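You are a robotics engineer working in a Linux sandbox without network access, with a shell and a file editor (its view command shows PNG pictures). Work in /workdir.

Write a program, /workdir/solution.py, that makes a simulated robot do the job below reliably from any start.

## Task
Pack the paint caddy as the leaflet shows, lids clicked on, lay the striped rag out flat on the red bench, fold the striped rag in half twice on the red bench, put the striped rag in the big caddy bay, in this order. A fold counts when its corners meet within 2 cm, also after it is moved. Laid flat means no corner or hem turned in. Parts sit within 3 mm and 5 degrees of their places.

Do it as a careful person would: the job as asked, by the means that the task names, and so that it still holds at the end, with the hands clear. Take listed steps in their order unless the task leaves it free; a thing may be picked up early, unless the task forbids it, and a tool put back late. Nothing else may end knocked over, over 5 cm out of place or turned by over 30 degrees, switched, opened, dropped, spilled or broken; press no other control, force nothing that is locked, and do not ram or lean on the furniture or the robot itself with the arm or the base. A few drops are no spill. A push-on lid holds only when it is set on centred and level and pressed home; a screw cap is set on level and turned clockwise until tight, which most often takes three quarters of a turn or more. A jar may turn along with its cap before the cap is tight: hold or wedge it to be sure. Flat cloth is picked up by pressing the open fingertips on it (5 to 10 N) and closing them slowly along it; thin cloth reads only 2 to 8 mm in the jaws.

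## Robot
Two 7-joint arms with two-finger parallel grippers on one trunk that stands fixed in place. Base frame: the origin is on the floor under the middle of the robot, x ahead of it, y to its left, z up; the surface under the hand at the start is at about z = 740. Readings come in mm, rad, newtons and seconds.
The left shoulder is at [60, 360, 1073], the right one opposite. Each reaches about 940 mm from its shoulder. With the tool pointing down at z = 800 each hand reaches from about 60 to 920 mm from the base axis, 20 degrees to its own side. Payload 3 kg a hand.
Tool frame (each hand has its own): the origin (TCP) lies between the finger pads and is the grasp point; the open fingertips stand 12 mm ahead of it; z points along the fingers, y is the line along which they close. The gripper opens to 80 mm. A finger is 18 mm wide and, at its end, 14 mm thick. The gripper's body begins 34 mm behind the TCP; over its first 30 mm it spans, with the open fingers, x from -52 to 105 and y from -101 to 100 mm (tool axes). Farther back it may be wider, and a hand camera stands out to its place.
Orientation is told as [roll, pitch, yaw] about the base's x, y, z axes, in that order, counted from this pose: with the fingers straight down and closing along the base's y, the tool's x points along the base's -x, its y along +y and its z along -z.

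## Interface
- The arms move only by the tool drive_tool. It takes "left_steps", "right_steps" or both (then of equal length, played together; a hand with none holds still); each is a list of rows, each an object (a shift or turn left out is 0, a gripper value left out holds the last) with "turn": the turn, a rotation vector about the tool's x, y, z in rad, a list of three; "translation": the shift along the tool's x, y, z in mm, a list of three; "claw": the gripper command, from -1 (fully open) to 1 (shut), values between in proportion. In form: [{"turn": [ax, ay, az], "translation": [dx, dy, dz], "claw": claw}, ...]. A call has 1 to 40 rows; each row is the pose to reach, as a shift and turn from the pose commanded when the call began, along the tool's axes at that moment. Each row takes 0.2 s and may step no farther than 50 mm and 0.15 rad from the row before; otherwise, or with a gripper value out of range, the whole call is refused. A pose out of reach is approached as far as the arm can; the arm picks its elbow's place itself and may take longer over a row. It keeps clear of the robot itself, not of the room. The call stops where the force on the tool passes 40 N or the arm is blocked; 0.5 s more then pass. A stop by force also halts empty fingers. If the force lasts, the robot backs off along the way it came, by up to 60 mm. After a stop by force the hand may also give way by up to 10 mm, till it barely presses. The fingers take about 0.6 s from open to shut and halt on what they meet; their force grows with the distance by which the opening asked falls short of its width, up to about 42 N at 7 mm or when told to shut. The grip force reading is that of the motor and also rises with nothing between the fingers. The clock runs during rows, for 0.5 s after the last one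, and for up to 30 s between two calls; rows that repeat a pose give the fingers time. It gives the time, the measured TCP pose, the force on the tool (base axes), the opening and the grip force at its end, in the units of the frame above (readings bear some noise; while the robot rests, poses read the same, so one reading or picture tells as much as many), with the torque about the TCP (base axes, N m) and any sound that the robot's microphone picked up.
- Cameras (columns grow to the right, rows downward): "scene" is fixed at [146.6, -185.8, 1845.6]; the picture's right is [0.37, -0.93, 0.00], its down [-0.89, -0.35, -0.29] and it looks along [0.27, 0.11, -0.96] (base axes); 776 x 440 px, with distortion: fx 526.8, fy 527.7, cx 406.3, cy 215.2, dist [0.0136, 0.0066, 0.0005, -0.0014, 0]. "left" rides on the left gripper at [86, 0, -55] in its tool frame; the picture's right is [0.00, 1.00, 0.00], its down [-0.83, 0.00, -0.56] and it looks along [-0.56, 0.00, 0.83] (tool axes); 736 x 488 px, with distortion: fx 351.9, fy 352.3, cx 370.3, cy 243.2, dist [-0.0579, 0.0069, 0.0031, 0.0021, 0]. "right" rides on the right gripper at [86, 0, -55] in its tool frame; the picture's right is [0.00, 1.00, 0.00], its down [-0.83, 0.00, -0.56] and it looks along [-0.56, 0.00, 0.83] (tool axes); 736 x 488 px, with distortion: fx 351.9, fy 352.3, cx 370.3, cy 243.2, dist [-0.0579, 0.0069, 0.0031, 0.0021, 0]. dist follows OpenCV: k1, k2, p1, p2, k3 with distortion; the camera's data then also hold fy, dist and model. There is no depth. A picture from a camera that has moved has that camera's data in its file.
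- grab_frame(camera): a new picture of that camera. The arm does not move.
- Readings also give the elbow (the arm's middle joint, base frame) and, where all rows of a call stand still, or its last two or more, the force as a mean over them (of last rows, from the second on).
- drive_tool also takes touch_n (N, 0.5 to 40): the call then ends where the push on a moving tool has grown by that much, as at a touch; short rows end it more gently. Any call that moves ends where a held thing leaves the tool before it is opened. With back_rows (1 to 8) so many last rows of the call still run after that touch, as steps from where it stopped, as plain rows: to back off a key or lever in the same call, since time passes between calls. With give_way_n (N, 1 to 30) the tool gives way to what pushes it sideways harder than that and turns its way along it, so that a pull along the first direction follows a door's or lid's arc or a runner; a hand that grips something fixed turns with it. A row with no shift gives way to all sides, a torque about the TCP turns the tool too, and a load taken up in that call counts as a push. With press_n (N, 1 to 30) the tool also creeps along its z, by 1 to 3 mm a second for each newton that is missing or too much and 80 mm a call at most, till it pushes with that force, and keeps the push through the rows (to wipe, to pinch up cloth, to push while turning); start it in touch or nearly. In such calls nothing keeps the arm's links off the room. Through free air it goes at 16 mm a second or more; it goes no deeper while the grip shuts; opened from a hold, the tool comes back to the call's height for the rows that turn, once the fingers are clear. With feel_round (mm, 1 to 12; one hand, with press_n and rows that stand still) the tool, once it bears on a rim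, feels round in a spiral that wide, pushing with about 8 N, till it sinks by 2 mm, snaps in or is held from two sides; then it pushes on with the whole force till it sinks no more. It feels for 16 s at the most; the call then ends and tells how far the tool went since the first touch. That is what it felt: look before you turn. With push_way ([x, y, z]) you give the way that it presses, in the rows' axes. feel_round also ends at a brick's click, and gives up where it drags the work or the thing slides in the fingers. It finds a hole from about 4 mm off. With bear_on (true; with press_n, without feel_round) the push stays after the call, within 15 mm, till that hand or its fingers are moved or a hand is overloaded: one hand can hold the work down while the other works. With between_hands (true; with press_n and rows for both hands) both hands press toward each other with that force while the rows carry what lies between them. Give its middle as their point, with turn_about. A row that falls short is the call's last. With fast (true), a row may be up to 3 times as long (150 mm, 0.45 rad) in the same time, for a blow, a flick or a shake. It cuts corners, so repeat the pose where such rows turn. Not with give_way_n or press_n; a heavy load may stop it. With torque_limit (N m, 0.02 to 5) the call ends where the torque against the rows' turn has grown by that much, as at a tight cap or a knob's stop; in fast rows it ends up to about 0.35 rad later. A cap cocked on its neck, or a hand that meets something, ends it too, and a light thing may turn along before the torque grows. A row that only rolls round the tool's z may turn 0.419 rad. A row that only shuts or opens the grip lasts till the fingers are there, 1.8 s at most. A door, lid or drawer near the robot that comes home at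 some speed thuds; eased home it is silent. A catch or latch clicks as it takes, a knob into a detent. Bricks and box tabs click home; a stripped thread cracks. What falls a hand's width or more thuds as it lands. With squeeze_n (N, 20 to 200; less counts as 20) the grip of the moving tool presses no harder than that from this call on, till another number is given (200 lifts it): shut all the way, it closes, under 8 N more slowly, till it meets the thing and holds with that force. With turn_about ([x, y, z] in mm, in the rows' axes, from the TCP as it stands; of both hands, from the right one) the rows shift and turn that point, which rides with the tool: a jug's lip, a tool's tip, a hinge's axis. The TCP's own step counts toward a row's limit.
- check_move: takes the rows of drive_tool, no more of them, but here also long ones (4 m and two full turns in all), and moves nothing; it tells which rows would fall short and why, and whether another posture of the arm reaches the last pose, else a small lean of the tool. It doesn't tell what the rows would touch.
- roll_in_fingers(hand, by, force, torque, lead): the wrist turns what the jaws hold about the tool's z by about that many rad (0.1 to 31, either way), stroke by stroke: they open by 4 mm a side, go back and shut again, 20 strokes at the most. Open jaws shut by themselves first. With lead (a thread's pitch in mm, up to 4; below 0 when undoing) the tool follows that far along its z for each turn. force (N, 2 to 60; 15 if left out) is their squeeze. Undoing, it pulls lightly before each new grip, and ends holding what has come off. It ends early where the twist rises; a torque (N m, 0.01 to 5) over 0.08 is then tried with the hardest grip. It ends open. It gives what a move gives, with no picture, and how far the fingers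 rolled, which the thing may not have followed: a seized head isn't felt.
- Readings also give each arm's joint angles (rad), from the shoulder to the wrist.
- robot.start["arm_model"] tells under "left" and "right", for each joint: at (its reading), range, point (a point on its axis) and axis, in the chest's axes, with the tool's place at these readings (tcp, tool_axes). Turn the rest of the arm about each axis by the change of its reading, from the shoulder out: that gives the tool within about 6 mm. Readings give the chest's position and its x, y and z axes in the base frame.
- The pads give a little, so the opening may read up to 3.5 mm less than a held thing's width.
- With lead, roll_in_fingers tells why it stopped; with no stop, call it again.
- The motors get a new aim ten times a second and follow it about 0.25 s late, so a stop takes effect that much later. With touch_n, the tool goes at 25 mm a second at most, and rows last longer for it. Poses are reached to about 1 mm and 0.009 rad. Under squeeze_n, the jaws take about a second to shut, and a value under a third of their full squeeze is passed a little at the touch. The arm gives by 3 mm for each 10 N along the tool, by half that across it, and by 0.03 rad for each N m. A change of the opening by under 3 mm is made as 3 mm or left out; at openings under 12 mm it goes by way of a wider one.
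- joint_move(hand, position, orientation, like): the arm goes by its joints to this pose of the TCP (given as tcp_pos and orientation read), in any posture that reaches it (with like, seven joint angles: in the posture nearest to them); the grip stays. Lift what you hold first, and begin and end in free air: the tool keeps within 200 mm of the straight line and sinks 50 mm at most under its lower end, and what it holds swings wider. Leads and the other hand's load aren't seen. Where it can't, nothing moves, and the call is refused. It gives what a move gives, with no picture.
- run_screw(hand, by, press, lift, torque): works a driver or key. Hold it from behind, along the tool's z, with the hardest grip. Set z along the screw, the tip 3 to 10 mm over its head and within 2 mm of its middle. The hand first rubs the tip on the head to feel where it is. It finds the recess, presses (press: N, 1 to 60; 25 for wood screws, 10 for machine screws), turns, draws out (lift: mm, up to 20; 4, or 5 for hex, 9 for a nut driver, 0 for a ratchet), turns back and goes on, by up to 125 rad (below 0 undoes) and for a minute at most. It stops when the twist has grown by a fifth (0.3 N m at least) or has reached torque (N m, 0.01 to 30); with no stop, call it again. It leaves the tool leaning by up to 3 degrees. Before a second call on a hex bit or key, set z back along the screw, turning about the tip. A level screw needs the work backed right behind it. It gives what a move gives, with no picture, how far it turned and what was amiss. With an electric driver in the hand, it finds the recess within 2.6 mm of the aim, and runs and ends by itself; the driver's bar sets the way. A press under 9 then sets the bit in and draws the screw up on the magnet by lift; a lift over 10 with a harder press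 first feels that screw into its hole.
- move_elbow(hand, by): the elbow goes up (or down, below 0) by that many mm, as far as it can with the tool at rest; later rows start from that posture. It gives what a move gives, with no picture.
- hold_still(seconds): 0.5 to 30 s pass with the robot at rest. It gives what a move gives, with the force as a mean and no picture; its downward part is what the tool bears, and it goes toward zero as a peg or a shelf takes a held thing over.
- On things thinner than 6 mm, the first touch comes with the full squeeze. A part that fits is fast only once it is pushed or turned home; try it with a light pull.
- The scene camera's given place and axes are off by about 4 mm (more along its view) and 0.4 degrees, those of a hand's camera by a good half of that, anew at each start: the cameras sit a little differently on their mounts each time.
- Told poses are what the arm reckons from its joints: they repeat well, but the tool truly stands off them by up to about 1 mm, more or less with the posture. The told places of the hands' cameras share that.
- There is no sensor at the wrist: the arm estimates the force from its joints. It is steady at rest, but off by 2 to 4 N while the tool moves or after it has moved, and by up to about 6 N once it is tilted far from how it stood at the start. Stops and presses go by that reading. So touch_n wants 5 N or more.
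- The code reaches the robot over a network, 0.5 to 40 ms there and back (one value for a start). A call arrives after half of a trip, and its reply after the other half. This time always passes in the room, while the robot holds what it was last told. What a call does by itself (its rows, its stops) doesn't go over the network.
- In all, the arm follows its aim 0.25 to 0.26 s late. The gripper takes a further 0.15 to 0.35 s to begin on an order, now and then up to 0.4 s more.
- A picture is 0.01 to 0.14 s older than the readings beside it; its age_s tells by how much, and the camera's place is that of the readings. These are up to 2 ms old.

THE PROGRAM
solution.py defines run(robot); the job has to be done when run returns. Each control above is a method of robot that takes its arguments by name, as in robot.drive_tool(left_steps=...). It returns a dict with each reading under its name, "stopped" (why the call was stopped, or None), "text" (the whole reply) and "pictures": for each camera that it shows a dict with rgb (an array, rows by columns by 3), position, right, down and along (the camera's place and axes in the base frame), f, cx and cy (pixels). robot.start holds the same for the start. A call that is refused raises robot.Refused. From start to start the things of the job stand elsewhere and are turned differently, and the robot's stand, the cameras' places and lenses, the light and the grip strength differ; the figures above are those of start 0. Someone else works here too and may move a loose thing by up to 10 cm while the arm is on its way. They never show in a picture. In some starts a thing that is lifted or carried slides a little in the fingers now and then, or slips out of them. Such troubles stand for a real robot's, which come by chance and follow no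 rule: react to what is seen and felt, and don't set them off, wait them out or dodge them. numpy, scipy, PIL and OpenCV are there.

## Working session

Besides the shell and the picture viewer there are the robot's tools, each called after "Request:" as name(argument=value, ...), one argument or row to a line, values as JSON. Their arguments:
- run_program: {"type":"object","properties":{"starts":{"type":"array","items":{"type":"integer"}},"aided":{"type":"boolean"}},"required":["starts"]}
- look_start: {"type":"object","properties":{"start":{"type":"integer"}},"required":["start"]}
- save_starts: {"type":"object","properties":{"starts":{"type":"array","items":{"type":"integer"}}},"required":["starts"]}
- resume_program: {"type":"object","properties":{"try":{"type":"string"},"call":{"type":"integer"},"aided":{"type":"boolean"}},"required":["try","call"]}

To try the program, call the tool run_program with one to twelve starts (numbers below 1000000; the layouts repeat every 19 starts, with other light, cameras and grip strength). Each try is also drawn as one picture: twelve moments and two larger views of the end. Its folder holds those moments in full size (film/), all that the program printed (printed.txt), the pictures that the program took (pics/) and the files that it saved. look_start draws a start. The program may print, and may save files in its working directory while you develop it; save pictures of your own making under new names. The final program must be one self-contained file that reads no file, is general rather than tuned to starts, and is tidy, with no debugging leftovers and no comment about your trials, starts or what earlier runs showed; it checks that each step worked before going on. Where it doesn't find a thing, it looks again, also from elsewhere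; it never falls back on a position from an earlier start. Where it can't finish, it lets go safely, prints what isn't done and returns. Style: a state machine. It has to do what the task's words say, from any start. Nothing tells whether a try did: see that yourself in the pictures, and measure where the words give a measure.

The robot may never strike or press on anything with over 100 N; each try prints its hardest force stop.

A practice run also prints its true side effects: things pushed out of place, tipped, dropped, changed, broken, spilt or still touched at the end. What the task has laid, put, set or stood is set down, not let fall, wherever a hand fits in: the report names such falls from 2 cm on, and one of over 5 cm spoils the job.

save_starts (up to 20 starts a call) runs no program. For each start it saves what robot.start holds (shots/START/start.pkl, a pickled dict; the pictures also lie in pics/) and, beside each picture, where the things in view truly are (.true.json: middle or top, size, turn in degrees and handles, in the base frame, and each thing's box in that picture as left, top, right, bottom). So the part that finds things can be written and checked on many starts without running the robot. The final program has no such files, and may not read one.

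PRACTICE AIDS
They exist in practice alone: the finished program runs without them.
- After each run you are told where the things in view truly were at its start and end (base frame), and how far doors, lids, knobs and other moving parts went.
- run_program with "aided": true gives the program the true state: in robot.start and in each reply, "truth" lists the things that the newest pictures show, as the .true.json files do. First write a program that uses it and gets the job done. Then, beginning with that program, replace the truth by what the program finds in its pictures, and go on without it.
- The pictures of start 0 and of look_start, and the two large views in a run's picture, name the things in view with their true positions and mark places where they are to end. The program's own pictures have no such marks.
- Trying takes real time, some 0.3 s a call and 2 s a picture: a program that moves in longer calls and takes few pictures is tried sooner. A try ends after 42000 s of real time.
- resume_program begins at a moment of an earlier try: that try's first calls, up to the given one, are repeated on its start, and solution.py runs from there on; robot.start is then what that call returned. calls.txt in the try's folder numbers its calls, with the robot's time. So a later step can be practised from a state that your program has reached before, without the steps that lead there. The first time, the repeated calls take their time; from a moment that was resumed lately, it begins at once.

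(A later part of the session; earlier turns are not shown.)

```bash
cd /workdir && cat parts/30_cell.py
```

```text
# ---------------------------------------------------------------- the workplace

class State(enum.Enum):
    SURVEY = enum.auto()
    CHOOSE = enum.auto()
    SEARCH = enum.auto()
    PICK = enum.auto()
    SET_DOWN = enum.auto()
    SEAT_POT = enum.auto()
    FIT_LID = enum.auto()
    LAY_BRUSH = enum.auto()
    TRIM_BRUSH = enum.auto()
    CHECK_CADDY = enum.auto()
    READ_RAG = enum.auto()
    RECOVER = enum.auto()
    GIVE_UP = enum.auto()
    DONE = enum.auto()


BENCH_HALF = np.array([350.0, 625.0])
BARE = (BENCH, RED)
NOT_BARE = votes(set(range(HIDDEN)) - set(BARE))
BENCH_PATTERN = [(border(*(BENCH_HALF + gap), 30), votes(BARE) if gap < 0 else NOT_BARE, 1.0) for gap in (-14, -4, 4, 14)]
# The leaflet's frame: the origin is the middle of its lower edge, and it leans back along x.
PAPER = votes((WHITE, WOOD))
LEAFLET_PATTERN = [(patch(4, 16, -204, 204, 2, 24), PAPER, 3.0), (patch(60, 180, -200, 200, 3, 10), PAPER, 2.0),
                   (patch(-14, -5, -204, 204, 2, 24), votes(BARE), 3.0),
                   (patch(4, 60, -218, 218, 5, 2), votes(BARE), 1.5)]
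LEAFLET_POINTS = np.array([(x, y, BENCH_Z + min(10 + 1.9 * x, 265)) for x, y in patch(0, 195, -210, 210, 14, 22)])
CADDY_POINTS = np.array([at(xy, CADDY_TOP) for xy in np.vstack(
    [border(139, 164, 36), patch(-139, 139, -112, -26, 28, 7)])])
OVERVIEWS = [{"left": ((590, 150, 1190), (0, 0.75, 0)), "right": ((600, -380, 1190), (0, 0.8, 0))},
             {"left": ((570, 360, 1180), (0, 0.4, 0)), "right": ((510, -220, 1180), (0, 0.4, 0))},
             {"left": ((680, 450, 1130), (-0.3, 0.55, 0)), "right": ((460, -80, 1150), (0.3, 0.6, 0))}]
PARKING = {"left": (np.array([400.0, 680.0, 1000.0]), attitude(0.5)),
           "right": (np.array([560.0, -400.0, 1070.0]), attitude(0.0, 0.35, 0.45))}


class Workplace:
    """The robot, and what it has found out about the bench and the things on it."""

    def __init__(self, robot):
        self.robot = robot
        self.arms = Arms(robot)
        self.mounts, self.gains = {}, {}
        self.bench = self.caddy = self.leaflet = None
        self.things = {}
        self.packed = set()
        self.grid = Grid((620, 0), 760, 4.0)
        self.bare = np.zeros(self.grid.xy.shape[:2], bool)
        self.clutter = np.zeros((0, 3))

    def look(self, hand):
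        picture = self.robot.grab_frame(camera=hand)["pictures"][hand]
        if hand not in self.gains:
            self.gains[hand] = white_balance(picture["rgb"])
        return View(picture, self.arms.width(hand), self.mounts.get(hand, np.zeros(6)), self.gains[hand])

    def look_at(self, hand, target, distance, axes):
        """Point the hand's camera at a place from this distance and take a picture."""
        place = target - axes @ (CAMERA_PLACE + distance * CAMERA_AXES[2])
        outward = unit(at(place - SHOULDER[hand], 0))
        for _ in range(60):
            span = stretch(hand, place, axes)
            if WRIST_NEAR + 15 < span < WRIST_FAR - 10 and clearance(place, axes, JAW, self.obstacles()) > 25:
                break
            place = place + (8 * outward if span <= WRIST_NEAR + 15 else 3 * UP - 8 * outward)
        self.go(hand, place, axes, opening=JAW)
        return self.look(hand)

    def overview(self, number):
        """A picture from each hand, high above the bench."""
        poses = OVERVIEWS[number % len(OVERVIEWS)]
        self.arms.travel({hand: self.way(hand, np.array(place, float), attitude(*turn))
                          for hand, (place, turn) in poses.items()}, opening=JAW)
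        return [self.look(hand) for hand in HANDS]

    def goal(self, name):
        """A pot, a lid or the brush where the leaflet shows it."""
        kind, paint = name
        spot, z = {"pot": (HOLES.get(paint), CADDY_FLOOR + 31), "lid": (HOLES.get(paint), CADDY_FLOOR + 60),
                   "brush": (SLOT_MIDDLE, SLOT_FLOOR + BRUSH_THICK / 2)}[kind]
        return Thing(kind, paint, at(placed(self.caddy, spot), z), turned(UP * self.caddy[2]))

    def ground(self, xy):
        """Height of what a thing at this place stands on."""
        local = within(self.caddy, xy[:2])
        if (abs(local) > CADDY_HALF).any():
            return BENCH_Z
        return CADDY_FLOOR if (abs(local - BAY_MIDDLE) < BAY_HALF).all() else CADDY_TOP

    def on_bench(self, points, margin):
        return (abs(within(self.bench, points)[..., :2]) < BENCH_HALF - margin).all(axis=-1)

    def beside_caddy(self, points):
        """Distance of points from the caddy's sides."""
        return np.linalg.norm(np.maximum(abs(within(self.caddy, points)[..., :2]) - CADDY_HALF, 0), axis=-1)

    def beside_leaflet(self, points):
        local = within(self.leaflet, points)[..., :2] - (100, 0)
        return np.linalg.norm(np.maximum(abs(local) - (100, 210), 0), axis=-1)

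    def obstacles(self, without=None):
        parts = [self.clutter, np.array([[0.0, 0.0, 0.0]])]
        parts += [thing.outline() for name, thing in self.things.items() if name != without]
        parts += [self.goal(name).outline() for name in self.packed if name != without]
        parts += [placed(pose, points) for pose, points in ((self.caddy, CADDY_POINTS), (self.leaflet, LEAFLET_POINTS))
                  if pose is not None]
        return np.vstack(parts)

    def way(self, hand, place, axes, load=None):
        """The lowest route on which the hand and its load pass over everything."""
        points = self.obstacles(load.name if load else None)
        start = self.arms.aim[hand][0]
        floor = BENCH_Z + 60 if norm((place - start)[:2]) > 15 else BENCH_Z
        for height in np.arange(max(min(start[2], place[2]), floor), BENCH_Z + 330, 10).tolist() + [BENCH_Z + 330]:
            route = self.arms.route(hand, place, axes, height)
            poses = [(p + share * (q - p), a @ turned(share * turn_between(a, b)))
                     for (p, a), (q, b) in zip(route, route[1:-1]) for share in (0.0, 0.25, 0.5, 0.75, 1.0)]
            if all(self._passes(*pose, points, load) for pose in poses):
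                break
        return route

    @staticmethod
    def _passes(place, axes, points, load):
        points = points[(abs(points - place)[:, :2] < 230).all(axis=1) & (points[:, 2] > place[2] - 130)]
        if load is not None:
            shape = load.carried(place, axes).outline()
            low, high = shape.min(axis=0) - (20, 20, 16), shape.max(axis=0) + (20, 20, 1e3)
            if low[2] < BENCH_Z + 10 or ((points > low) & (points < high)).all(axis=1).any():
                return False
        return not len(points) or min(clearance(place, axes, gap, points) for gap in (0, JAW)) > 24

    def go(self, hand, place, axes, load=None, opening=None):
        """Take a hand to a pose while the other one gets out of its way."""
        routes = {hand: self.way(hand, place, axes, load)}
        other = OTHER[hand]
        if norm(self.arms.aim[other][0] - PARKING[other][0]) > 20:
            routes[other] = self.way(other, *PARKING[other])
        self.arms.travel(routes, opening={hand: opening})

    def find_furniture(self, views):
        """Find the bench, the caddy and the leaflet, and blank out the last two; true if all are known."""
        if self.bench is None:
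            bench, score = match_pattern(views, BENCH_PATTERN, BENCH_Z, (650, 0), 300,
                                         np.radians(np.arange(-16, 16.1, 1)), 4.0)
            if score < 0.2:
                return False
            self.bench = bench
        caddy, score = max((find_pattern([view], CADDY_PATTERN, CADDY_TOP, self.bench, 520) for view in views[1::2]),
                           key=lambda found: found[1])
        if score < 0.45:
            return False
        self.caddy = caddy
        for view in views:
            view.hide(placed(caddy, [at(xy, z) for xy in border(*CADDY_HALF, 6) for z in (BENCH_Z, CADDY_TOP)]))
        leaflet, score = match_pattern(views, LEAFLET_PATTERN, BENCH_Z, self.bench, 520,
                                       self.bench[2] + np.radians(np.arange(-40, 40.1, 2)), 4.0)
        if score > 0.3 and self.on_bench(placed(leaflet, (100, 0)), 60):
            self.leaflet = leaflet
        for view in views if self.leaflet is not None else ():
            view.hide(placed(self.leaflet, np.vstack([LEAFLET_POINTS, np.minimum(LEAFLET_POINTS, BENCH_Z)])))
        return self.leaflet is not None

    def calibrate_camera(self, hand):
        """Find how the hand's camera sits on its mount by looking at the caddy from several sides."""
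        target = at(placed(self.caddy, (-20, -50 if hand == "right" else 20)), CADDY_TOP)
        outward = bearing(target - SHOULDER[hand])
        stands = {"right": ((0.8, 0.35, 330), (0.0, 0.0, 240), (-0.8, 0.35, 300)),
                  "left": ((0.6, 0.0, 400), (0.0, -0.2, 330), (-0.6, 0.0, 400))}[hand]
        views = [self.look_at(hand, target, distance, attitude(outward + yaw, pitch)) for yaw, pitch, distance in stands]
        mount, caddy, agreement = calibrate(views, self.caddy)
        if agreement < 0.55 or norm(mount[:3]) > 14:
            raise Setback(f"the {hand} camera's pictures of the caddy disagree")
        self.mounts[hand] = mount
        if hand == "right":
            self.caddy = caddy

    def confirm_caddy(self, view, load=None):
        """Refine the caddy's pose in a close picture; false if it is not where it was."""
        blockers = [self.goal(name) for name in self.packed] + ([load] if load else [])
        pose, support, agreement = fit_edges(view, self.caddy, CADDY_EDGES, [b for b in blockers if b.kind in SIZES])
        needed = (0, 21) if load and load.kind == "brush" else (8, 30)
        if (support < needed).any() or agreement < 0.55 or norm((pose - self.caddy)[:2]) > 6:
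            return False
        if support[0] > 15:
            self.caddy = pose
        return True

    def map_bench(self, views):
        """Note where the bench is bare, and take whatever else lies on it for a heap of cloth."""
        cells = self.grid.level(BENCH_Z)
        seen = np.array([view.classes_at(cells) for view in views])
        usable = self.on_bench(cells, 8) & (self.beside_caddy(cells) > 6) & (self.beside_leaflet(cells) > 6)
        self.bare = np.isin(seen, BARE).any(axis=0)
        for thing in self.things.values():
            index = np.round((thing.outline()[:, 1::-1] - self.grid.origin[::-1]) / self.grid.cell).astype(np.int32)
            under = cv2.fillConvexPoly(np.zeros(self.bare.shape, np.uint8), cv2.convexHull(index), 1)
            self.bare |= ndimage.binary_dilation(under, iterations=2)
        heap = ndimage.binary_opening(usable & ~self.bare & (seen != HIDDEN).any(axis=0), iterations=4)
        blobs, count = ndimage.label(heap)
        pale = ndimage.sum_labels((seen == WHITE).any(axis=0), blobs, np.arange(count + 1)) * self.grid.cell ** 2
        heap &= pale[blobs] > 4000
        depth = ndimage.distance_transform_edt(heap) * self.grid.cell
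        self.clutter = np.dstack([self.grid.xy, BENCH_Z + np.minimum(8 + 1.6 * depth, 65)])[::2, ::2][heap[::2, ::2]]
        self.bare = usable & ~heap & (seen != HIDDEN).any(axis=0)

    def retreat(self):
        """Lift both hands clear, and bring an arm whose elbow has swung out back to an easy posture."""
        arms = self.arms
        for hand in sorted(HANDS, key=lambda h: -arms.place(h)[2]):
            place, axes = arms.aim[hand]
            try:
                if place[2] < BENCH_Z + 170:
                    arms.move(hand, at(place, BENCH_Z + 170))
                cramped = abs(arms.reading[hand + "_joint angles"][2]) > 1.0
            except Setback:
                cramped = arms.place(hand)[2] > BENCH_Z + 120
            if cramped:
                arms.unwind(hand, *PARKING[hand])
```

```bash
cd /workdir && cat parts/40_pack.py | head -330
```

```text
# ---------------------------------------------------------------- packing the caddy

PARTS = [(kind, paint) for kind in SIZES for paint in PAINTS] + [("brush", None)]
GRIP_POINT = {"pot": np.array([0, 0, 16.0]), "lid": np.array([0, 0, 6.5]), "brush": np.array([-22, 0, 7.5])}
GRIP_WIDTH = {"pot": 52.0, "lid": 58.0, "brush": 16.0}
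OPEN_WIDTH = {"pot": JAW, "lid": JAW, "brush": 44.0}
LEANS = (0.0, 0.1, -0.1, 0.2, -0.2, 0.3, -0.3, 0.4, -0.4, 0.5)
SPIRAL = [(0, 0), (0, 0), (1.8, 0), (-1.8, 0), (0, 1.8), (0, -1.8), (3.5, 0), (-3.5, 0)]


def title(name):
    return " ".join(word for word in name[::-1] if word)


def tool_for(load, middle, yaw, axis=UP):
    """The tool's pose that brings a held thing's middle to a place, and its axis to a direction."""
    axes = attitude(yaw)
    now = axes @ load.axes[:, 2]
    axes = turned(unit(np.cross(now, axis)) * math.acos(np.clip(now @ axis, -1, 1))) @ axes
    return middle - axes @ load.middle, axes


def on_its_side(kind, paint, middle, yaw):
    return Thing(kind, paint, middle, turned(UP * yaw) @ turned([0, math.pi / 2, 0]))


class Packer:
    """The states that put pots, lids and brush into the caddy, in the leaflet's order."""

    def __init__(self, site):
        self.site, self.arms = site, site.arms
        self.name = self.hand = self.load = None
        self.surveys = 0
        self.doubtful = set()
        self.tried = []

    # -- finding things

    def spot(self, views, name, middle, reach):
        """A thing that stands as it should, near this place in some pictures."""
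        kind, paint = name
        if kind == "brush":
            z = self.site.ground(middle) if reach < 200 else BENCH_Z
            pose, score = find_pattern(views, BRUSH_PATTERN, z + 14, middle, reach)
            return Thing(kind, paint, at(pose, z + 8), turned(UP * pose[2])) if score > 0.45 else None
        best, top, z = None, 0.5 if kind == "pot" else 0.62, BENCH_Z + 0.7 * SIZES[kind][1]
        for view, xy in [(view, xy) for view in views for xy in paint_spots(view, paint, z, middle, reach)]:
            if not self.site.on_bench(xy, -10) or best and norm(best.middle[:2] - xy) < 25:
                continue
            fits, ground = {}, self.site.ground(xy)
            for shape, (_, height) in SIZES.items():
                guess = view.onto(view.project(at(xy, z)), ground + 0.7 * height)[0]
                guess = Thing(shape, paint, at(guess, ground + height / 2))
                whole = [v for v in views if v is view or (v.classes_at(guess.outline()) != HIDDEN).mean() > 0.9]
                likeness = Likeness(whole, guess, 66, 2.0)
                thing, score = likeness.fit(guess, shifts(8, *LEVEL), 4)
                fits[shape] = score / len(whole), likeness.quality(thing), thing
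            score, quality, thing = fits[kind]
            if score >= max(fit[0] for fit in fits.values()) and quality > top:
                best, top = thing, quality
        return best

    def hide_packed(self, view):
        for name in self.site.packed:
            view.hide(self.site.goal(name).outline())
        for x, _ in HOLES.values():
            view.hide(placed(self.site.caddy, [at(xy, CADDY_TOP) for xy in patch(x - 25, x + 25, -48, -26, 2, 2)]))
        return view

    def survey(self):
        site = self.site
        views = site.overview(self.surveys) + site.overview(self.surveys + 1)
        self.surveys += 2
        if not site.find_furniture(views):
            raise Setback("the bench, the caddy or the leaflet is not to be seen")
        wanted = [name for name in PARTS if name not in site.packed]
        site.things = {name: thing for name in wanted if (thing := self.spot(views, name, site.bench, 700))}
        self.doubtful |= set(wanted) - set(site.things)
        site.map_bench(views)
        if "right" not in site.mounts:
            site.calibrate_camera("right")
        return State.CHOOSE

    def choose(self):
        site = self.site
        left = [name for name in PARTS if name not in site.packed]
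        if not left:
            return State.CHECK_CADDY
        step = [name for name in left if name[0] == left[0][0]]

        def order(name):
            if name in self.doubtful:
                return -1.0
            if 0.0 not in self.leans_at_goal(name):
                return 0.0
            return norm(site.things[name].middle - SHOULDER["right"])

        self.name = min(step, key=order)
        return State.SEARCH if self.name in self.doubtful else State.PICK

    def search(self):
        """Find a thing that was dropped or lost from sight, however it lies."""
        site, (kind, paint) = self.site, self.name
        views = [self.hide_packed(view) for view in site.overview(self.surveys)]
        self.surveys += 1
        others = [thing for name, thing in site.things.items() if name != self.name and name not in self.doubtful]
        seeds = []
        for view in views:
            for thing in others:
                view.hide(thing.outline())
            if kind == "brush":
                pose, score = find_pattern([view], BRUSH_PATTERN, BENCH_Z + 28, site.bench, 700)
                seeds.append((score, pose[:2]))
                continue
            for xy in paint_spots(view, paint, BENCH_Z + 28, site.bench, 700):
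                disc = Grid(xy, 32, 2.0).level(BENCH_Z + 28)
                if site.on_bench(xy, -5):
                    seeds.append((np.mean(view.classes_at(disc) == PAINTS[paint]), xy))
        for _, xy in sorted(seeds, key=lambda seed: -seed[0])[:2]:
            hand = min(HANDS, key=lambda h: abs(stretch(h, at(xy, BENCH_Z)) - 380))
            outward = bearing(xy - SHOULDER[hand][:2])
            views = [self.hide_packed(site.look_at(hand, at(xy, BENCH_Z + 28), 290, attitude(outward, pitch, roll)))
                     for pitch, roll in ((0.75, 0.5), (0.75, -0.5), (0.05, 0.0))]
            for view in views:
                for thing in others:
                    view.hide(thing.outline())
            thing = self.brush_as_it_lies(views, xy) if kind == "brush" else self.round_as_it_lies(views, xy)
            if thing:
                site.things[self.name] = thing
                self.doubtful.discard(self.name)
                goal = site.goal(self.name)
                if kind == "brush" and self.in_slot(thing):
                    return State.TRIM_BRUSH
                if kind == "pot" and norm(thing.middle - goal.middle) < 4 and thing.tilt < 0.1:
                    return self.packed()
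                return State.PICK
        raise Setback(f"the {title(self.name)} is not to be seen")

    def round_as_it_lies(self, views, xy):
        kind, paint = self.name
        (radius, height), ground = SIZES[kind], self.site.ground(xy)
        standing = Thing(kind, paint, at(xy, ground + height / 2))
        guesses = [standing] + [on_its_side(kind, paint, at(xy, ground + radius), k * math.pi / 4) for k in range(8)]
        if kind == "pot":
            guesses.append(standing.moved(np.zeros(3), [math.pi, 0, 0]))
        likeness = Likeness(views, standing, 85, 2.5)
        thing, _ = max((likeness.fit(guess, shifts(12, *np.eye(3)) + turns(0.3, *np.eye(3)), 3) for guess in guesses),
                       key=lambda fit: fit[1])
        likeness = Likeness(views, thing, 56, 1.2)
        thing, _ = likeness.fit(thing, shifts(3, *np.eye(3)) + turns(0.08, *np.eye(3)), 3)
        if likeness.quality(thing) < 0.55:
            return None
        axis = thing.axes[:, 2] * (-1 if kind == "lid" and thing.axes[2, 2] < 0 else 1)
        tilt = math.acos(np.clip(axis[2], -1, 1))
        resting = round(tilt / (math.pi / 2)) * math.pi / 2
        tilt = resting if abs(tilt - resting) < 0.15 else tilt
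        return Thing(kind, paint, thing.middle, turned(UP * bearing(axis)) @ turned([0, tilt, 0]))

    @staticmethod
    def brush_as_it_lies(views, xy):
        def score(change):
            trial = thing.moved(change[:3], change[3:])
            return sum(weight * table[view.classes_at(trial.middle + np.column_stack(
                [points, np.full(len(points), 6.0)]) @ trial.axes.T)].mean()
                       for view in views for points, table, weight in BRUSH_PATTERN)

        (pose, _), z = max(((find_pattern(views, BRUSH_PATTERN, z + 6, xy, 60), z)
                            for z in BENCH_Z + np.arange(8, 90, 12)), key=lambda found: found[0][1])
        thing = Thing("brush", None, at(pose, z), turned(UP * pose[2]))
        change, top = climb(score, np.zeros(6), shifts(6, *np.eye(3)) + turns(0.12, UP, thing.axes[:, 1]), 4)
        whole = len(views) * sum(weight for _, _, weight in BRUSH_PATTERN)
        return thing.moved(change[:3], change[3:]) if top > 0.45 * whole else None

    def in_slot(self, brush):
        goal = self.site.goal(brush.name)
        off = (brush.middle - goal.middle) @ goal.axes
        return abs(off[1]) < 9 and abs(off[2]) < 6 and brush.axes[:, 0] @ goal.axes[:, 0] > 0.985

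    # -- planning grips

    def leans_at_goal(self, name):
        """The leans of the right hand with which it can put a thing in its place."""
        goal = self.site.goal(name)
        place = goal.middle + goal.axes @ GRIP_POINT[name[0]]
        leans = [lean for lean in LEANS if all(
            in_reach("right", place + UP * rise, attitude(self.site.caddy[2], lean)) for rise in (0, 40, 90))]
        return [lean for lean in leans if abs(lean - leans[0]) < 0.11]

    def best_grip(self, hand, thing, leans, spare=0.0):
        """The clearest pose in which a hand can take a thing, leaning by one of these angles."""
        points = self.site.obstacles(thing.name)
        points = np.vstack([points[np.linalg.norm((points - thing.middle)[:, :2], axis=1) < 260], np.zeros(3)])
        opening, best, top = OPEN_WIDTH[thing.kind], None, -np.inf
        spins = (0.0,) if thing.kind == "brush" else np.arange(32) * math.pi / 16
        for lean in leans:
            for spin in spins:
                axes = thing.axes @ attitude(spin, lean)
                place = thing.middle + thing.axes @ (GRIP_POINT[thing.kind] * (abs(lean) < 1))
                rise = self.site.ground(thing.middle) + 2 - lowest_of_hand(place, axes, opening)
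                if thing.middle[2] > self.site.ground(thing.middle) and rise > 0:
                    place = place + UP * rise
                if axes[2, 2] > -0.45 or rise > 9 and thing.middle[2] > self.site.ground(thing.middle):
                    continue
                if not (in_reach(hand, place, axes, spare) and in_reach(hand, place + 90 * UP, axes)):
                    continue
                room = clearance(place, axes, opening, points)
                merit = min(room, 12) - 30 * abs(lean) - 3 * abs(angles(hand, place, axes)[0][0])
                merit -= 8 * sum(h == hand and norm(p - place) < 25 and norm(turn_between(a, axes)) < 0.4
                                 for h, p, a in self.tried)
                if merit > top and (room > 0 or thing.tilt < 0.7 or abs(lean) > 1):
                    best, top = (place, axes), merit
        return best

    def plan(self, thing):
        """Which hand takes a thing and how, and whether it can go straight to its place from there."""
        failures = sum(hand == "right" and norm(place - thing.middle) < 45 for hand, place, _ in self.tried)
        nearer = sorted(HANDS, key=lambda hand: stretch(hand, thing.middle))
        if thing.tilt < 0.7 and thing.middle[1] < 260 and (failures < 2 or nearer[0] == "right"):
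            grip = self.best_grip("right", thing, self.leans_at_goal(thing.name), 15)
            if grip:
                return "right", grip, True
        reverse = Thing(thing.kind, thing.paint, thing.middle - 44 * thing.axes[:, 0], thing.axes @ turned(UP * math.pi))
        ways = [(thing, LEANS), (thing, (-0.55, -0.65)), (thing, (-1.57, -1.3, -1.1, -2.1, -2.5, -2.6))]
        for shape, leans in [(thing, LEANS), (reverse, LEANS)] if thing.kind == "brush" else ways:
            for hand in nearer:
                grip = self.best_grip(hand, shape, leans)
                if grip and (grip[1][2, 2] < -0.9 or self.arms.allows(hand, self.site.way(hand, *grip))):
                    return hand, grip, False
        raise Setback(f"the {title(thing.name)} is out of reach")

    # -- taking and carrying

    def pick(self):
        site, arms, name = self.site, self.arms, self.name
        kind = name[0]
        for _ in range(5):
            thing = site.things[name]
            hand, (place, axes), direct = self.plan(thing)
            rise = thing.outline()[:, 2].max() + 16 + TIP - place[2] + (45 if kind == "brush" else 0)
            self.tried.append((hand, place, axes))
            site.go(hand, place + UP * rise, axes, opening=OPEN_WIDTH[kind])
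            seen = self.see_again(hand, thing)
            if seen is None:
                self.tried.pop()
                self.look_around(hand, thing)
                continue
            site.things[name] = seen
            turn = seen.axes @ thing.axes.T
            place, axes = seen.middle + turn @ (place - thing.middle), turn @ axes
            arms.move(hand, at(place, seen.outline()[:, 2].max() + 4 + TIP), axes)
            if arms.move(hand, place, touch_n=9) and arms.place(hand)[2] > place[2] + 4:
                raise Setback(f"the fingers met something on their way to the {title(name)}")
            if not self.between_fingers(hand, seen):
                self.look_around(hand, seen)
                continue
            arms.jaws([hand], [GRIP_WIDTH[kind] + 4, max(GRIP_WIDTH[kind] - 10, 0)])
            self.hand, self.load = hand, seen.held(*arms.pose(hand))
            self.load.middle[1] -= (self.load.middle + self.load.axes @ GRIP_POINT[kind])[1]
            self.check_grip()
            self.tried.pop()
            del site.things[name]
            return {"pot": State.SEAT_POT, "lid": State.FIT_LID, "brush": State.LAY_BRUSH}[kind] if direct else State.SET_DOWN
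        raise Setback(f"the {title(name)} was not where it had been seen")

    def see_again(self, hand, thing):
        """The thing as a close picture shows it, if it still lies about where it did."""
        view = self.site.look(hand)
        if thing.kind == "brush":
            z, yaw = thing.middle[2], bearing(thing.axes[:, 0])
            pose, score = match_pattern([view], BRUSH_PATTERN, z + 6, thing.middle, 12,
                                        yaw + np.radians(np.arange(-5, 5.1, 0.5)), 1.0)
            if thing.tilt > 0.06:
                return thing if score > 0.2 else None
            pose, _, agreement = fit_edges(view, pose, BRUSH_EDGES + [0, 0, z, 0, 0])
            seen = Thing("brush", None, at(pose, z), turned(UP * pose[2]))
            return seen if score > 0.45 and agreement > 0.6 and norm(seen.middle - thing.middle) < 11 else None
        likeness = Likeness([view], thing, 62, 1.6)
        seen, _ = likeness.fit(thing, shifts(4, *LEVEL), 2)
        seen, agreement = seen.snapped(view, shifts(1, *LEVEL))
        sure = likeness.quality(seen) > 0.45 and agreement > 0.35
        return seen if sure and norm(seen.middle - thing.middle) < 14 else None

    def between_fingers(self, hand, thing):
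        view = self.site.look(hand)
        if thing.kind == "brush":
            handle = thing.middle + np.outer(np.linspace(-70, -10, 12), thing.axes[:, 0]) + 5 * UP
            ferrule = view.classes_at(thing.middle + np.outer([29, 32, 35], thing.axes[:, 0]) + 7 * UP)
            return (view.classes_at(handle) == RED).mean() > 0.4 or (ferrule == WHITE).any() or fit_edges(
                view, np.array([*thing.middle[:2], bearing(thing.axes[:, 0])]),
                BRUSH_EDGES + [0, 0, thing.middle[2], 0, 0])[1][1] > 10
        seen, agreement = thing.snapped(view, shifts(1, *LEVEL))
        return agreement > 0.3 and norm(seen.middle - thing.middle) < 4.5

    def look_around(self, hand, thing):
        """Rise and look for a thing that is no longer where it was."""
        outward = bearing(thing.middle - SHOULDER[hand])
        view = self.site.look_at(hand, thing.middle + at(40 * heading(outward), 0), 370, attitude(outward, 0.2))
        seen = self.spot([self.hide_packed(view)], thing.name, thing.middle, 150)
        if seen is None:
            raise Setback(f"the {title(thing.name)} is no longer where it was")
        self.site.things[thing.name] = seen

    def holding(self):
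        return self.load is not None and -5 < self.arms.width(self.hand) - GRIP_WIDTH[self.load.kind] < 5

    def check_grip(self):
        if not self.holding():
            raise Setback(f"the {title(self.name)} is not in the fingers")

    def see_load(self, view):
        """Note from a picture how a pot or lid sits in the fingers; it may have slid."""
        self.check_grip()
        place, axes = self.arms.pose(self.hand)
        thing = self.load.carried(place, axes)
        if thing.kind == "brush":
            return thing
        freedoms = shifts(1, *axes.T) + turns(0.02, axes[:, 1])
        seen, agreement = thing.snapped(view, freedoms)
        if agreement < 0.7:
            steps = shifts(4, axes[:, 0], axes[:, 2], view.axes[2]) + turns(0.1, axes[:, 1])
            rough, _ = Likeness([view], thing, 62, 1.5).fit(thing, steps, 3)
            guesses = [rough] + [thing.moved(*np.split(sign * 1.5 * step, 2)) for step in steps for sign in (-1, 1)]
            seen, agreement = max([(seen, agreement)] + [guess.snapped(view, freedoms) for guess in guesses],
                                  key=lambda fit: fit[1])
        level, level_agreement = thing.snapped(view, shifts(1, *LEVEL))
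        if level_agreement > agreement - 0.08:
            seen, agreement = level, level_agreement
        if agreement > 0.45:
```

```bash
cd /workdir && cat parts/40_pack.py | tail -n +331; cat parts/90_main.py; for f in dev/rx.py dev/e4.py dev/e4_021.py dev/spy.py dev/tail.py dev/build.sh dev/e3.py; do echo "=== $f"; cat $f; done
```

```text
            self.load = seen.held(place, axes)
        return self.load.carried(place, axes)

    def release(self, rise):
        place = self.arms.aim[self.hand][0]
        self.arms.jaws([self.hand], [min(self.arms.width(self.hand) + (8 if self.name[0] == "brush" else 20), JAW)])
        self.load = None
        self.arms.move(self.hand, place + UP * rise)

    def resting_poses(self):
        """Free places on the bench, the best first, where the held thing can be put for its next grip."""
        site, hand, load = self.site, self.hand, self.load
        grid, kind = site.grid, load.kind
        free = site.bare.copy()
        if hand == "left":
            seen = site.look("right").classes_at(grid.level(BENCH_Z))
            in_sight = ndimage.distance_transform_edt(ndimage.binary_closing(np.isin(seen, BARE))) * grid.cell
        else:
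            in_sight = np.zeros(free.shape)
        for thing in site.things.values():
            free[tuple(np.round((thing.outline()[:, :2] - grid.origin) / grid.cell).astype(int).T)] = False
        room = ndimage.distance_transform_edt(free & (site.beside_caddy(grid.xy) > 6)) * grid.cell
        spans = {h: stretch(h, grid.level(BENCH_Z + 20)) for h in HANDS}
        merit = np.minimum(room, 140 if kind == "brush" else 77) + 0.4 * np.minimum(in_sight, 40) - 0.05 * abs(spans["right"] - 450)
        for _, place, _ in self.tried:
            merit -= 30 * (np.linalg.norm(grid.xy - place[:2], axis=2) < 50)
        merit[(room < 42) | (spans[hand] > WRIST_FAR + 30) | (site.beside_leaflet(grid.xy) < 110)] = -np.inf
        upright = load.axes[2, 2] < -0.7
        while merit.max() > -np.inf:
            xy = grid.xy[np.unravel_index(merit.argmax(), merit.shape)]
            merit[np.linalg.norm(grid.xy - xy, axis=2) < 25] = -np.inf
            for yaw in (0.0, -0.6, 0.6, -1.2, 1.2, -1.8, 1.8, -2.4, 2.4, 3.1):
                if upright:
                    height = BRUSH_THICK if kind == "brush" else SIZES[kind][1]
                    place, axes = tool_for(load, at(xy, BENCH_Z + height / 2), yaw)
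                else:
                    axis = unit(at(attitude(yaw) @ load.axes[:, 2], 0))
                    place, axes = tool_for(load, at(xy, BENCH_Z + SIZES[kind][0]), yaw, axis)
                thing = load.carried(place, axes)
                if not (in_reach(hand, place, axes, 10) and in_reach(hand, place + 90 * UP, axes)
                        and grid.read(room, thing.outline()).min() > 10
                        and clearance(place, axes, OPEN_WIDTH[kind], site.obstacles()) > 6):
                    continue
                if upright:
                    if xy[1] < 250 and self.best_grip("right", thing, self.leans_at_goal(thing.name), 25):
                        yield place, axes
                    if kind != "brush":
                        break
                elif any(stretch(h, thing.middle) < 520 and thing.axes[:2, 2] @ unit(xy - SHOULDER[h][:2]) > 0.85
                         and self.best_grip(h, thing, (-0.55,), 25) for h in HANDS):
                    yield place, axes

    def set_down(self):
        """Put the held thing on the bench, where it can be gripped as its place in the caddy needs."""
        site, arms, hand = self.site, self.arms, self.hand
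        for place, axes in self.resting_poses():
            self.tried.append((hand, place, axes))
            aim = self.load.carried(place, axes)
            site.go(hand, place + 22 * UP, axes, self.load)
            self.see_load(site.look(hand))
            place, axes = tool_for(self.load, aim.middle, bearing(axes[:, 1]) - math.pi / 2, aim.axes[:, 2])
            if norm(turn_between(axes, arms.aim[hand][1])) > 0.03:
                arms.move(hand, place + 15 * UP, axes)
            touched = arms.move(hand, at(arms.aim[hand][0], place[2] - 12), speed=15, touch_n=6)
            if touched and arms.place(hand)[2] < place[2] + 5:
                self.tried.pop()
                site.things[self.name] = aim
                self.release(aim.outline()[:, 2].max() + 15 + TIP - arms.place(hand)[2])
                return State.PICK
            raise Setback(f"the {title(self.name)} did not come to rest on the bench")
        raise Setback(f"there is no room to set the {title(self.name)} down")

    # -- putting things in their places

    def bring_over(self, rise, offset=(0, 0)):
        """Hold the thing this high over its place, as a close picture shows both; gives the pose that seats it."""
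        site, arms = self.site, self.arms

        def seat():
            goal = site.goal(self.name)
            skew = bearing(FINGERS_DOWN @ self.load.axes[:, 0]) if self.name[0] == "brush" else 0.0
            return tool_for(self.load, goal.middle + goal.axes @ at(offset, 0), site.caddy[2] - skew)

        unmoved = False
        for _ in range(4):
            place, axes = seat()
            if norm((place - arms.aim["right"][0])[:2]) > 8:
                site.go("right", place + UP * rise, axes, self.load)
            else:
                arms.travel({"right": [(at(arms.aim["right"][0], place[2] + rise), axes), (place + UP * rise, axes)]})
            view = site.look("right")
            if site.confirm_caddy(view, self.see_load(view)) or unmoved:
                return seat()
            unmoved = self.find_caddy_again() < 2.5
        raise Setback("the caddy is not where it had been seen")

    def find_caddy_again(self):
        """Rise over the big bay to see the whole caddy; tells how far it has moved."""
        site, before = self.site, self.site.caddy
        place = at(placed(before, (-20, 70)), BENCH_Z + 330)
        place[0] = np.clip(place[0] + 40, 450, 640)
        self.arms.travel({"right": self.arms.route("right", place, self.arms.aim["right"][1], BENCH_Z + 170)})
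        view = site.look("right")
        if self.load:
            view.hide(self.load.carried(*self.arms.pose("right")).outline())
        for name in site.packed:
            view.hide(site.goal(name).outline())
        pose, score = find_pattern([view], CADDY_PATTERN, CADDY_TOP, before, 160)
        if score < 0.3:
            raise Setback("the caddy is not to be seen")
        pose = fit_edges(view, pose, CADDY_EDGES)[0]
        moved = norm((pose - before) * (1, 1, 150))
        if moved > 2.5:
            site.caddy = pose
        return moved

    def lower(self, place, axes, start, touch):
        """Line up over a pose and go down till something is felt; tells how far above the pose that was."""
        arms = self.arms
        for height in (start + 2, start):
            here, aim = arms.place("right"), arms.aim["right"][0]
            if height > start or norm((place - here)[:2]) > 0.7:
                arms.move("right", at(aim + place - here, place[2] + height), axes)
        arms.move("right", at(arms.aim["right"][0], place[2] - 8), touch_n=touch)
        self.check_grip()
        return arms.place("right")[2] - place[2]

    def seat_pot(self):
        for attempt, offset in enumerate(SPIRAL):
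            if attempt == 2:
                self.find_caddy_again()
            place, axes = self.bring_over(44, offset)
            if self.lower(place, axes, 35, 8) < 6:
                self.release(60)
                if not self.is_in_place(self.site.look("right"), self.name):
                    self.doubtful.add(self.name)
                    raise Setback(f"the {title(self.name)} does not show in its hole")
                return self.packed()
        raise Setback(f"the {title(self.name)} does not go into its hole")

    def fit_lid(self):
        arms = self.arms
        arms.heard = ""
        for attempt, offset in enumerate(SPIRAL):
            if attempt == 2:
                self.find_caddy_again()
            place, axes = self.bring_over(24, offset)
            above = self.lower(place, axes, 16, 6)
            if above < -6:
                raise Setback(f"there is no pot under the {title(self.name)}")
            for force in (16, 30) if above < 6.5 else ():
                if not self.clicked():
                    arms.jaws(["right"], [None] * 3, press_n=force)
            if self.clicked():
                state = self.packed()
                self.release(40)
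                return state
        raise Setback(f"the {title(self.name)} does not click on")

    def clicked(self):
        return "snap" in self.arms.heard or "click" in self.arms.heard

    def lay_brush(self):
        """The fingers are wider than the slot, so they let go with their tips at its rim."""
        place, axes = self.bring_over(38)
        rim = CADDY_TOP + 0.5 - lowest_of_hand(place, axes, GRIP_WIDTH["brush"])
        self.lower(place + UP * (rim + 8), axes, 2, 6)
        self.release(50)
        return State.TRIM_BRUSH

    def trim_brush(self):
        """Measure how the brush lies in its slot, and slide it to its place under a fingertip."""
        site, arms = self.site, self.arms
        site.things.pop(self.name, None)
        self.doubtful.add(self.name)
        for _ in range(6):
            goal = site.goal(self.name)
            view = site.look_at("right", goal.middle + goal.axes @ (25, 15, 0), 270, attitude(site.caddy[2], 0.5))
            if not site.confirm_caddy(view):
                self.find_caddy_again()
                continue
            pose, score = match_pattern([view], BRUSH_PATTERN, goal.middle[2] + 6, goal.middle, 36,
                                        site.caddy[2] + np.radians(np.arange(-8, 8.1, 0.5)), 1.0)
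            pose, _, agreement = fit_edges(view, pose, BRUSH_EDGES + [0, 0, goal.middle[2], 0, 0])
            off, skew = within(site.caddy, pose[:2]) - SLOT_MIDDLE, wrap(pose[2] - site.caddy[2])
            if score < 0.6 or agreement < 0.4 or abs(off[1]) > 9:
                raise Setback("the brush does not lie in its slot")
            if norm(off) < 1.9 and abs(skew) < math.radians(2.5):
                return self.packed()
            lengthwise = abs(off[0]) > max(abs(off[1]), 40 * abs(skew))
            spot = 42.0 if lengthwise or abs(off[1] + 42 * skew) > 0.6 * abs(off[1] - 68 * skew) else -68.0
            shift = goal.axes @ ((-off[0], 0, 0) if lengthwise else (0, -off[1] - spot * skew, 0))
            axes = attitude(site.caddy[2], self.leans_at_goal(("lid", "green" if spot < 0 else "yellow"))[0])
            place = at(placed(pose, (spot, 0)), CADDY_TOP) - TIP * axes[:, 2]
            site.go("right", place + 14 * UP, axes, opening=0)
            arms.move("right", place - 8 * UP, touch_n=5)
            arms.move("right", arms.aim["right"][0] + shift + 0.4 * unit(shift), speed=10, press_n=5)
            arms.move("right", arms.aim["right"][0] + 50 * UP)
        raise Setback("the brush does not come to its place")

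    def is_in_place(self, view, name):
        goal = self.site.goal(name)
        seen, agreement = goal.snapped(view, shifts(1, *LEVEL), CADDY_TOP + 2)
        return agreement > 0.35 and norm(seen.middle - goal.middle) < 3.5

    def packed(self):
        self.site.packed.add(self.name)
        self.site.things.pop(self.name, None)
        self.doubtful.discard(self.name)
        self.tried.clear()
        return State.CHOOSE

    def check_caddy(self):
        site = self.site
        view = site.look_at("right", at(placed(site.caddy, (30, -60)), CADDY_TOP), 340, attitude(site.caddy[2], 0.45))
        if not site.confirm_caddy(view):
            raise Setback("the caddy has moved")
        amiss = {("lid", paint) for paint in PAINTS if not self.is_in_place(view, ("lid", paint))}
        if amiss:
            raise Setback("not seen in place: " + ", ".join(map(title, amiss)))
        return State.READ_RAG

    def recover(self):
        """After a setback: put down what is still held, else rise clear and look at everything anew."""
        if self.holding():
            self.arms.move(self.hand, self.arms.aim[self.hand][0] + 25 * UP)
            return State.SET_DOWN
        if self.load is not None:
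            self.doubtful.add(self.name)
            self.load = None
        self.site.retreat()
        return State.SURVEY


def run(robot):
    site = Workplace(robot)
    packer = Packer(site)
    steps = {State.SURVEY: packer.survey, State.CHOOSE: packer.choose, State.SEARCH: packer.search,
             State.PICK: packer.pick, State.SET_DOWN: packer.set_down, State.SEAT_POT: packer.seat_pot,
             State.FIT_LID: packer.fit_lid, State.LAY_BRUSH: packer.lay_brush, State.TRIM_BRUSH: packer.trim_brush,
             State.CHECK_CADDY: packer.check_caddy, State.RECOVER: packer.recover,
             State.READ_RAG: lambda: rag_experiment(site)}
    state, setbacks = State.SURVEY, 0
    while state is not State.DONE and setbacks < 8:
        print("==", state.name, packer.name)
        try:
            state = steps[state]()
        except (Setback, robot.Refused) as trouble:
            print(f"SETBACK {state.name}: {trouble}")
            setbacks += 1
            state = State.RECOVER
=== dev/rx.py

# ---- rag experiment helpers (dev only)
def dev_site(robot):
    r = robot.hold_still(seconds=0.5); robot.start = r
    site = Workplace(robot); robot.grab_frame(camera='scene')
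    site.packed = set(PARTS)
    site.bench = np.array([670., -75, 0]); site.caddy = np.array([515., -349, 0]); site.leaflet = np.array([682., -428, 0])
    site.mounts = {'right': np.array([-2.45, 1.81, 1.15, -3.16e-03, -5.5e-03, -1.19e-03]), 'left': np.array([1.43, .44, 1.94, -3.18e-03, 1.4e-03, -5.04e-03])}
    return site
def corners(site, tag='', cam='scene'):
    site.robot.grab_frame(camera=cam)
    t = site.robot.truth['striped rag']
    c = np.array(t['own_corners'], float)
    print('RAG', tag, c.astype(int).tolist(), {k: v for k, v in t.items() if 'open' in k or 'flat' in k})
    return c
def jaw_axes(hand, xy, closing):
    """fingers down, closing along this bearing"""
    yaws = [wrap(closing - math.pi / 2), wrap(closing + math.pi / 2)]
    return attitude(min(yaws, key=lambda y: abs(wrap(y + SIDE[hand] * 0.6))))
def pinch(site, spots, opening=40, steps=5, force=7, z=758):
    arms = site.arms
    arms.travel({h: arms.route(h, at(xy, z + 25), ax, 860) for h, (xy, ax) in spots.items()}, opening=opening)
    arms.travel({h: [(at(xy, z), ax)] for h, (xy, ax) in spots.items()}, speed=80)
    arms.jaws(list(spots), [opening] * 3, press_n=force)
    gaps = list(np.linspace(opening, 13, steps)[1:]) + [0] * 4
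    arms.play({h: [(arms.aim[h][0] + arms.aim[h][1][:, 0] * 0.3 * ((k + 1) % 2), arms.aim[h][1], g) for k, g in enumerate(gaps)] for h in spots}, press_n=force)
def to(site, speed=240, **poses):
    site.arms.travel({h: [(np.array(p, float), site.arms.aim[h][1]) if len(p) == 3 else (np.array(p[0], float), p[1]) for p in ps] for h, ps in poses.items()}, speed=speed)
def top_view(site, hand='left', xy=(560, 170), tag='', distance=400):
    site.look_at(hand, at(xy, 740), distance, attitude(0, 0.35))
    t = site.robot.truth['striped rag']; c = np.array(t['own_corners'], float)
    print('RAG', tag, c.astype(int).tolist(), np.array(t['corners']).astype(int).tolist(), t['top_z'], t['lies_open'])
    return c
def arc(a, b, height, n=10):
    a, b = np.array(a, float), np.array(b, float)
    return [a + (b - a) * s + UP * height * math.sin(math.pi * s) for s in np.arange(1, n + 1) / n]
def taut(site, most=60, back=6):
    arms = site.arms
    way = unit(at(arms.aim['left'][0] - arms.aim['right'][0], 0))
    felt = arms.travel({h: [(arms.aim[h][0] + SIDE[h] * way * most / 2, arms.aim[h][1])] for h in HANDS}, speed=12, touch_n=5)
    print('TAUT', felt, norm(arms.place('left') - arms.place('right')))
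    return norm(arms.place('left') - arms.place('right')) - back
def pair(site, mid_y, gap, path, speed=150, axes=None):
    arms = site.arms
    arms.travel({h: [(np.array([x, mid_y + SIDE[h] * gap / 2, z]), axes[h] if axes else arms.aim[h][1]) for x, z in path] for h in HANDS}, speed=speed)
def tandem(mid, line, gap, lean, roll=0.0):
    R = turned(at(heading(line), 0) * roll)
    return {h: (np.array(mid, float) + at(SIDE[h] * heading(line) * gap / 2, 0), R @ attitude(line - math.pi / 2 - SIDE[h] * math.pi / 2, -lean)) for h in HANDS}
def both(site, poses, speed=120, **o):
    site.arms.travel({h: [p[h] for p in poses] for h in HANDS}, speed=speed, **o)
=== dev/e4.py
def run(robot):
    site = dev_site(robot); arms = site.arms
    c = corners(site, 'twice', 'right')
    box = np.array(robot.truth['striped rag']['corners'])
    inner = box[np.argsort(box[:, 1])[:2], :2].mean(0) + (0, 30)
    B = attitude(0); v = np.array([0, 1.0])
    arms.travel({'right': arms.route('right', at(inner - 22 * v, 790), B, 860)}, opening=44)
    arms.move('right', at(inner - 22 * v, 762), speed=80)
    arms.jaws(['right'], [44] * 3, press_n=8)
    z = arms.aim['right'][0][2]
    gaps = [38, 32, 26, 20, 14, 0, 0, 0, 0, 0]; lag = [44, 38, 32, 26, 20, 14, 9, 6, 5, 4]
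    arms.play({'right': [(at(inner - w / 2 * v, z), B, g) for g, w in zip(gaps, lag)]}, press_n=8)
    corners(site, 'pinched', 'right')
    to(site, speed=70, right=[(525, 15, 762), (515, -60, 762)], left=[((450, 200, 930), attitude(-1.4, -0.7))])
    corners(site, 'dragged', 'right')
    T = attitude(0, 0, -0.45)
    to(site, speed=70, right=[((515, -110, 790), attitude(0, 0, -0.25))])
    corners(site, 'up30', 'right')
    to(site, speed=70, right=[((515, -165, 815), T)])
    corners(site, 'before', 'right'); corners(site, 'before', 'left')
    to(site, speed=70, right=[(515, -235, 815)])
    corners(site, 'over', 'left'); corners(site, 'over', 'right')
    to(site, speed=70, right=[((515, -285, 790), attitude(0, 0, -0.25)), ((515, -325, 772), attitude(0, 0, -0.3))])
    corners(site, 'in', 'right')
    to(site, speed=40, right=[(515, -329, 765)])
    corners(site, 'laid', 'right')
    arms.jaws(['right'], [30])
    corners(site, 'open', 'right')
    to(site, speed=60, right=[arms.aim['right'][0] + (0, -6, 15), arms.aim['right'][0] + (0, -15, 50)])
    c = top_view(site, 'right', (520, -280), 'bay', 300)
=== dev/e4_021.py
def run(robot):
    site = dev_site(robot); arms = site.arms
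    c = corners(site, 'flat', 'left')
    mid = c[:, :2].mean(0); line = bearing(c[0] + c[3] - c[1] - c[2])
    arms.travel({h: arms.route(h, *p, 860) for h, p in tandem(at(mid, 860), math.pi / 2, 400, 0.25).items()})
    both(site, [tandem(at(mid, 860), math.pi / 4, 260, 0.25), tandem(at(mid, 860), line, 190, 0.25)], 240)
    pinch(site, {h: (p[:2], a) for h, (p, a) in tandem(at(mid, 0), line, 190, 0.25).items()}, z=760)
    corners(site, 'pinched', 'right')
    both(site, [tandem(at(mid, 970), line, 190, 0.25)] + [tandem(at(mid + s * (np.array([720, 12]) - mid), 970), line + s * (math.pi / 2 - line), 190, 0.25) for s in np.arange(1, 7) / 6], 150)
    corners(site, 'hung', 'right')
    both(site, [tandem((x, 12, z), math.pi / 2, 190, 0.25) for x, z in ((650, 935), (470, 785), (445, 765))])
    corners(site, 'laid', 'right')
    arms.jaws(HANDS, [40])
    to(site, **{h: [arms.aim[h][0] + UP * 100] for h in HANDS})
    c = top_view(site, 'left', (550, 12), 'folded', 330)
    far = [k for k in range(4) if c[k][1] > 0]; near = [k for k in range(4) if c[k][1] < 0]
    a, b = c[near, :2].mean(0), c[far, :2].mean(0)
    line = bearing(b - a) - math.pi / 2
    u, v = heading(line), heading(line + math.pi / 2)
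    mid = a - 110 * u + 20 * v
    both(site, [tandem(at(mid + (0, 100), 900), math.pi / 2, 330, 0.25), tandem(at(mid + (0, 50), 880), math.pi / 4, 220, 0.3), tandem(at(mid, 860), line, 130, 0.3)], 240)
    pinch(site, {h: (p[:2], a) for h, (p, a) in tandem(at(mid, 0), line, 130, 0.3).items()}, z=762, opening=46)
    c = corners(site, 'pinched', 'left')
    start = (arms.aim['left'][0] + arms.aim['right'][0]) / 2
    goal = at(c[far, :2].mean(0) - 110 * u - 32 * v, 778)
    path = [tandem(q, line, 130, 0.3, -0.4 * min(1, k / 8)) for k, q in enumerate(arc(start, goal, 95))]
    both(site, path[:5])
    corners(site, 'mid', 'left')
    both(site, path[5:])
    corners(site, 'over', 'left')
    arms.jaws(HANDS, [36])
    corners(site, 'open', 'left')
    to(site, speed=60, **{h: [arms.aim[h][0] + (0, 30, 12), arms.aim[h][0] + (0, 45, 60)] for h in HANDS})
    both(site, [tandem((540, 200, 900), math.pi / 4, 260, 0.25), tandem((540, 200, 900), math.pi / 2, 360, 0.25)], 240)
    c = top_view(site, 'right', (540, 60), 'twice', 260)
    box = np.array(robot.truth['striped rag']['corners'])
    q = box[np.argsort(box[:, 1])[:2], :2].mean(0) + (0, 20)
    B = attitude(0)
    pinch(site, {'right': (q, B)}, opening=56, steps=7, force=8, z=762)
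    corners(site, 'pinched', 'right')
    p = arms.aim['right'][0]
    to(site, speed=100, right=[(515, -90, 785), (515, -165, 835)], left=[((450, 200, 930), attitude(-1.4, -0.7))])
    corners(site, 'before', 'left')
    to(site, speed=70, right=[(515, -245, 830)])
    corners(site, 'over', 'left'); corners(site, 'over', 'right')
    to(site, speed=70, right=[(515, -290, 795), (515, -328, 788)])
    corners(site, 'laid', 'right')
    arms.jaws(['right'], [40])
    to(site, speed=60, right=[arms.aim['right'][0] + (0, -12, 15), arms.aim['right'][0] + (0, -25, 50)])
    c = top_view(site, 'right', (520, -280), 'bay', 300)
=== dev/spy.py

import pickle as _pk, time as _tm
class Spy:
    def __init__(s, robot):
        s._r = robot; s.start = robot.start; s.Refused = robot.Refused; s.n = 0; s.log = []; s.truth = {}; s.t0=_tm.time()
        s._note(robot.start)
    def _note(s, r):
        for t in r.get('truth') or []: s.truth[t['name']] = t
    def __getattr__(s, name):
        def call(**kw):
            t = _tm.time()
            try: r = getattr(s._r, name)(**kw)
            except s.Refused as e:
                print('  REFUSED', name, e); raise
            s.n += 1; s._note(r)
            d = {k: v for k, v in r.items() if k != 'pictures'}
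            d['call'] = name; d['kw'] = kw; d['n'] = s.n
            d['cams'] = {c: {k: v for k, v in p.items() if k != 'rgb'} for c, p in (r.get('pictures') or {}).items()}
            with open('log.pkl', 'ab') as f: _pk.dump(d, f)
            if name in ('drive_tool', 'joint_move', 'hold_still', 'move_elbow'):
                hs = [h for h in ('left', 'right') if h + '_steps' in kw or kw.get('hand') == h] or ['left', 'right']
                known = ('time', 'left_', 'right_', 'chest', 'left joints', 'right joints')
                extra = [l for l in r['text'].split('\n') if not l.startswith(known)]
                o = {k: v for k, v in kw.items() if not k.endswith('_steps')}
                print(f"  #{s.n} t={r['time']} r={_tm.time()-t:.1f}", *[f"{h[0].upper()}{len(kw.get(h+'_steps',[]))} {r[h+'_tcp_pos']} o{r[h+'_orientation']} F{r[h+'_contact_force']} w{r[h+'_gripper_width']}" for h in hs], o or '', extra or '')
            elif name == 'grab_frame': print(f"  #{s.n} pic {kw['camera']}")
            else: print(f"  #{s.n} {name} {r['text'][:200]}")
            return r
        return call
=== dev/tail.py

_run = run
def run(robot):
    spy = Spy(robot)
    try: _run(spy)
    except Exception:
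        import traceback; print('CRASH', ' | '.join(l.strip()[:110] for l in traceback.format_exc().splitlines() if l.strip(' ~^'))[-700:])
    print('real', round(_tm.time() - spy.t0)); print(' ' * 3000)
=== dev/build.sh
#!/bin/bash
cd /workdir; cat parts/*.py dev/spy.py "$@" dev/tail.py > solution.py; python3 -c "import ast;ast.parse(open('/workdir/solution.py').read())" && wc -l solution.py
=== dev/e3.py
def rag_experiment(site):
    site.calibrate_camera('left'); print('MOUNTS', site.mounts)
    site.overview(0)
    return State.DONE
```

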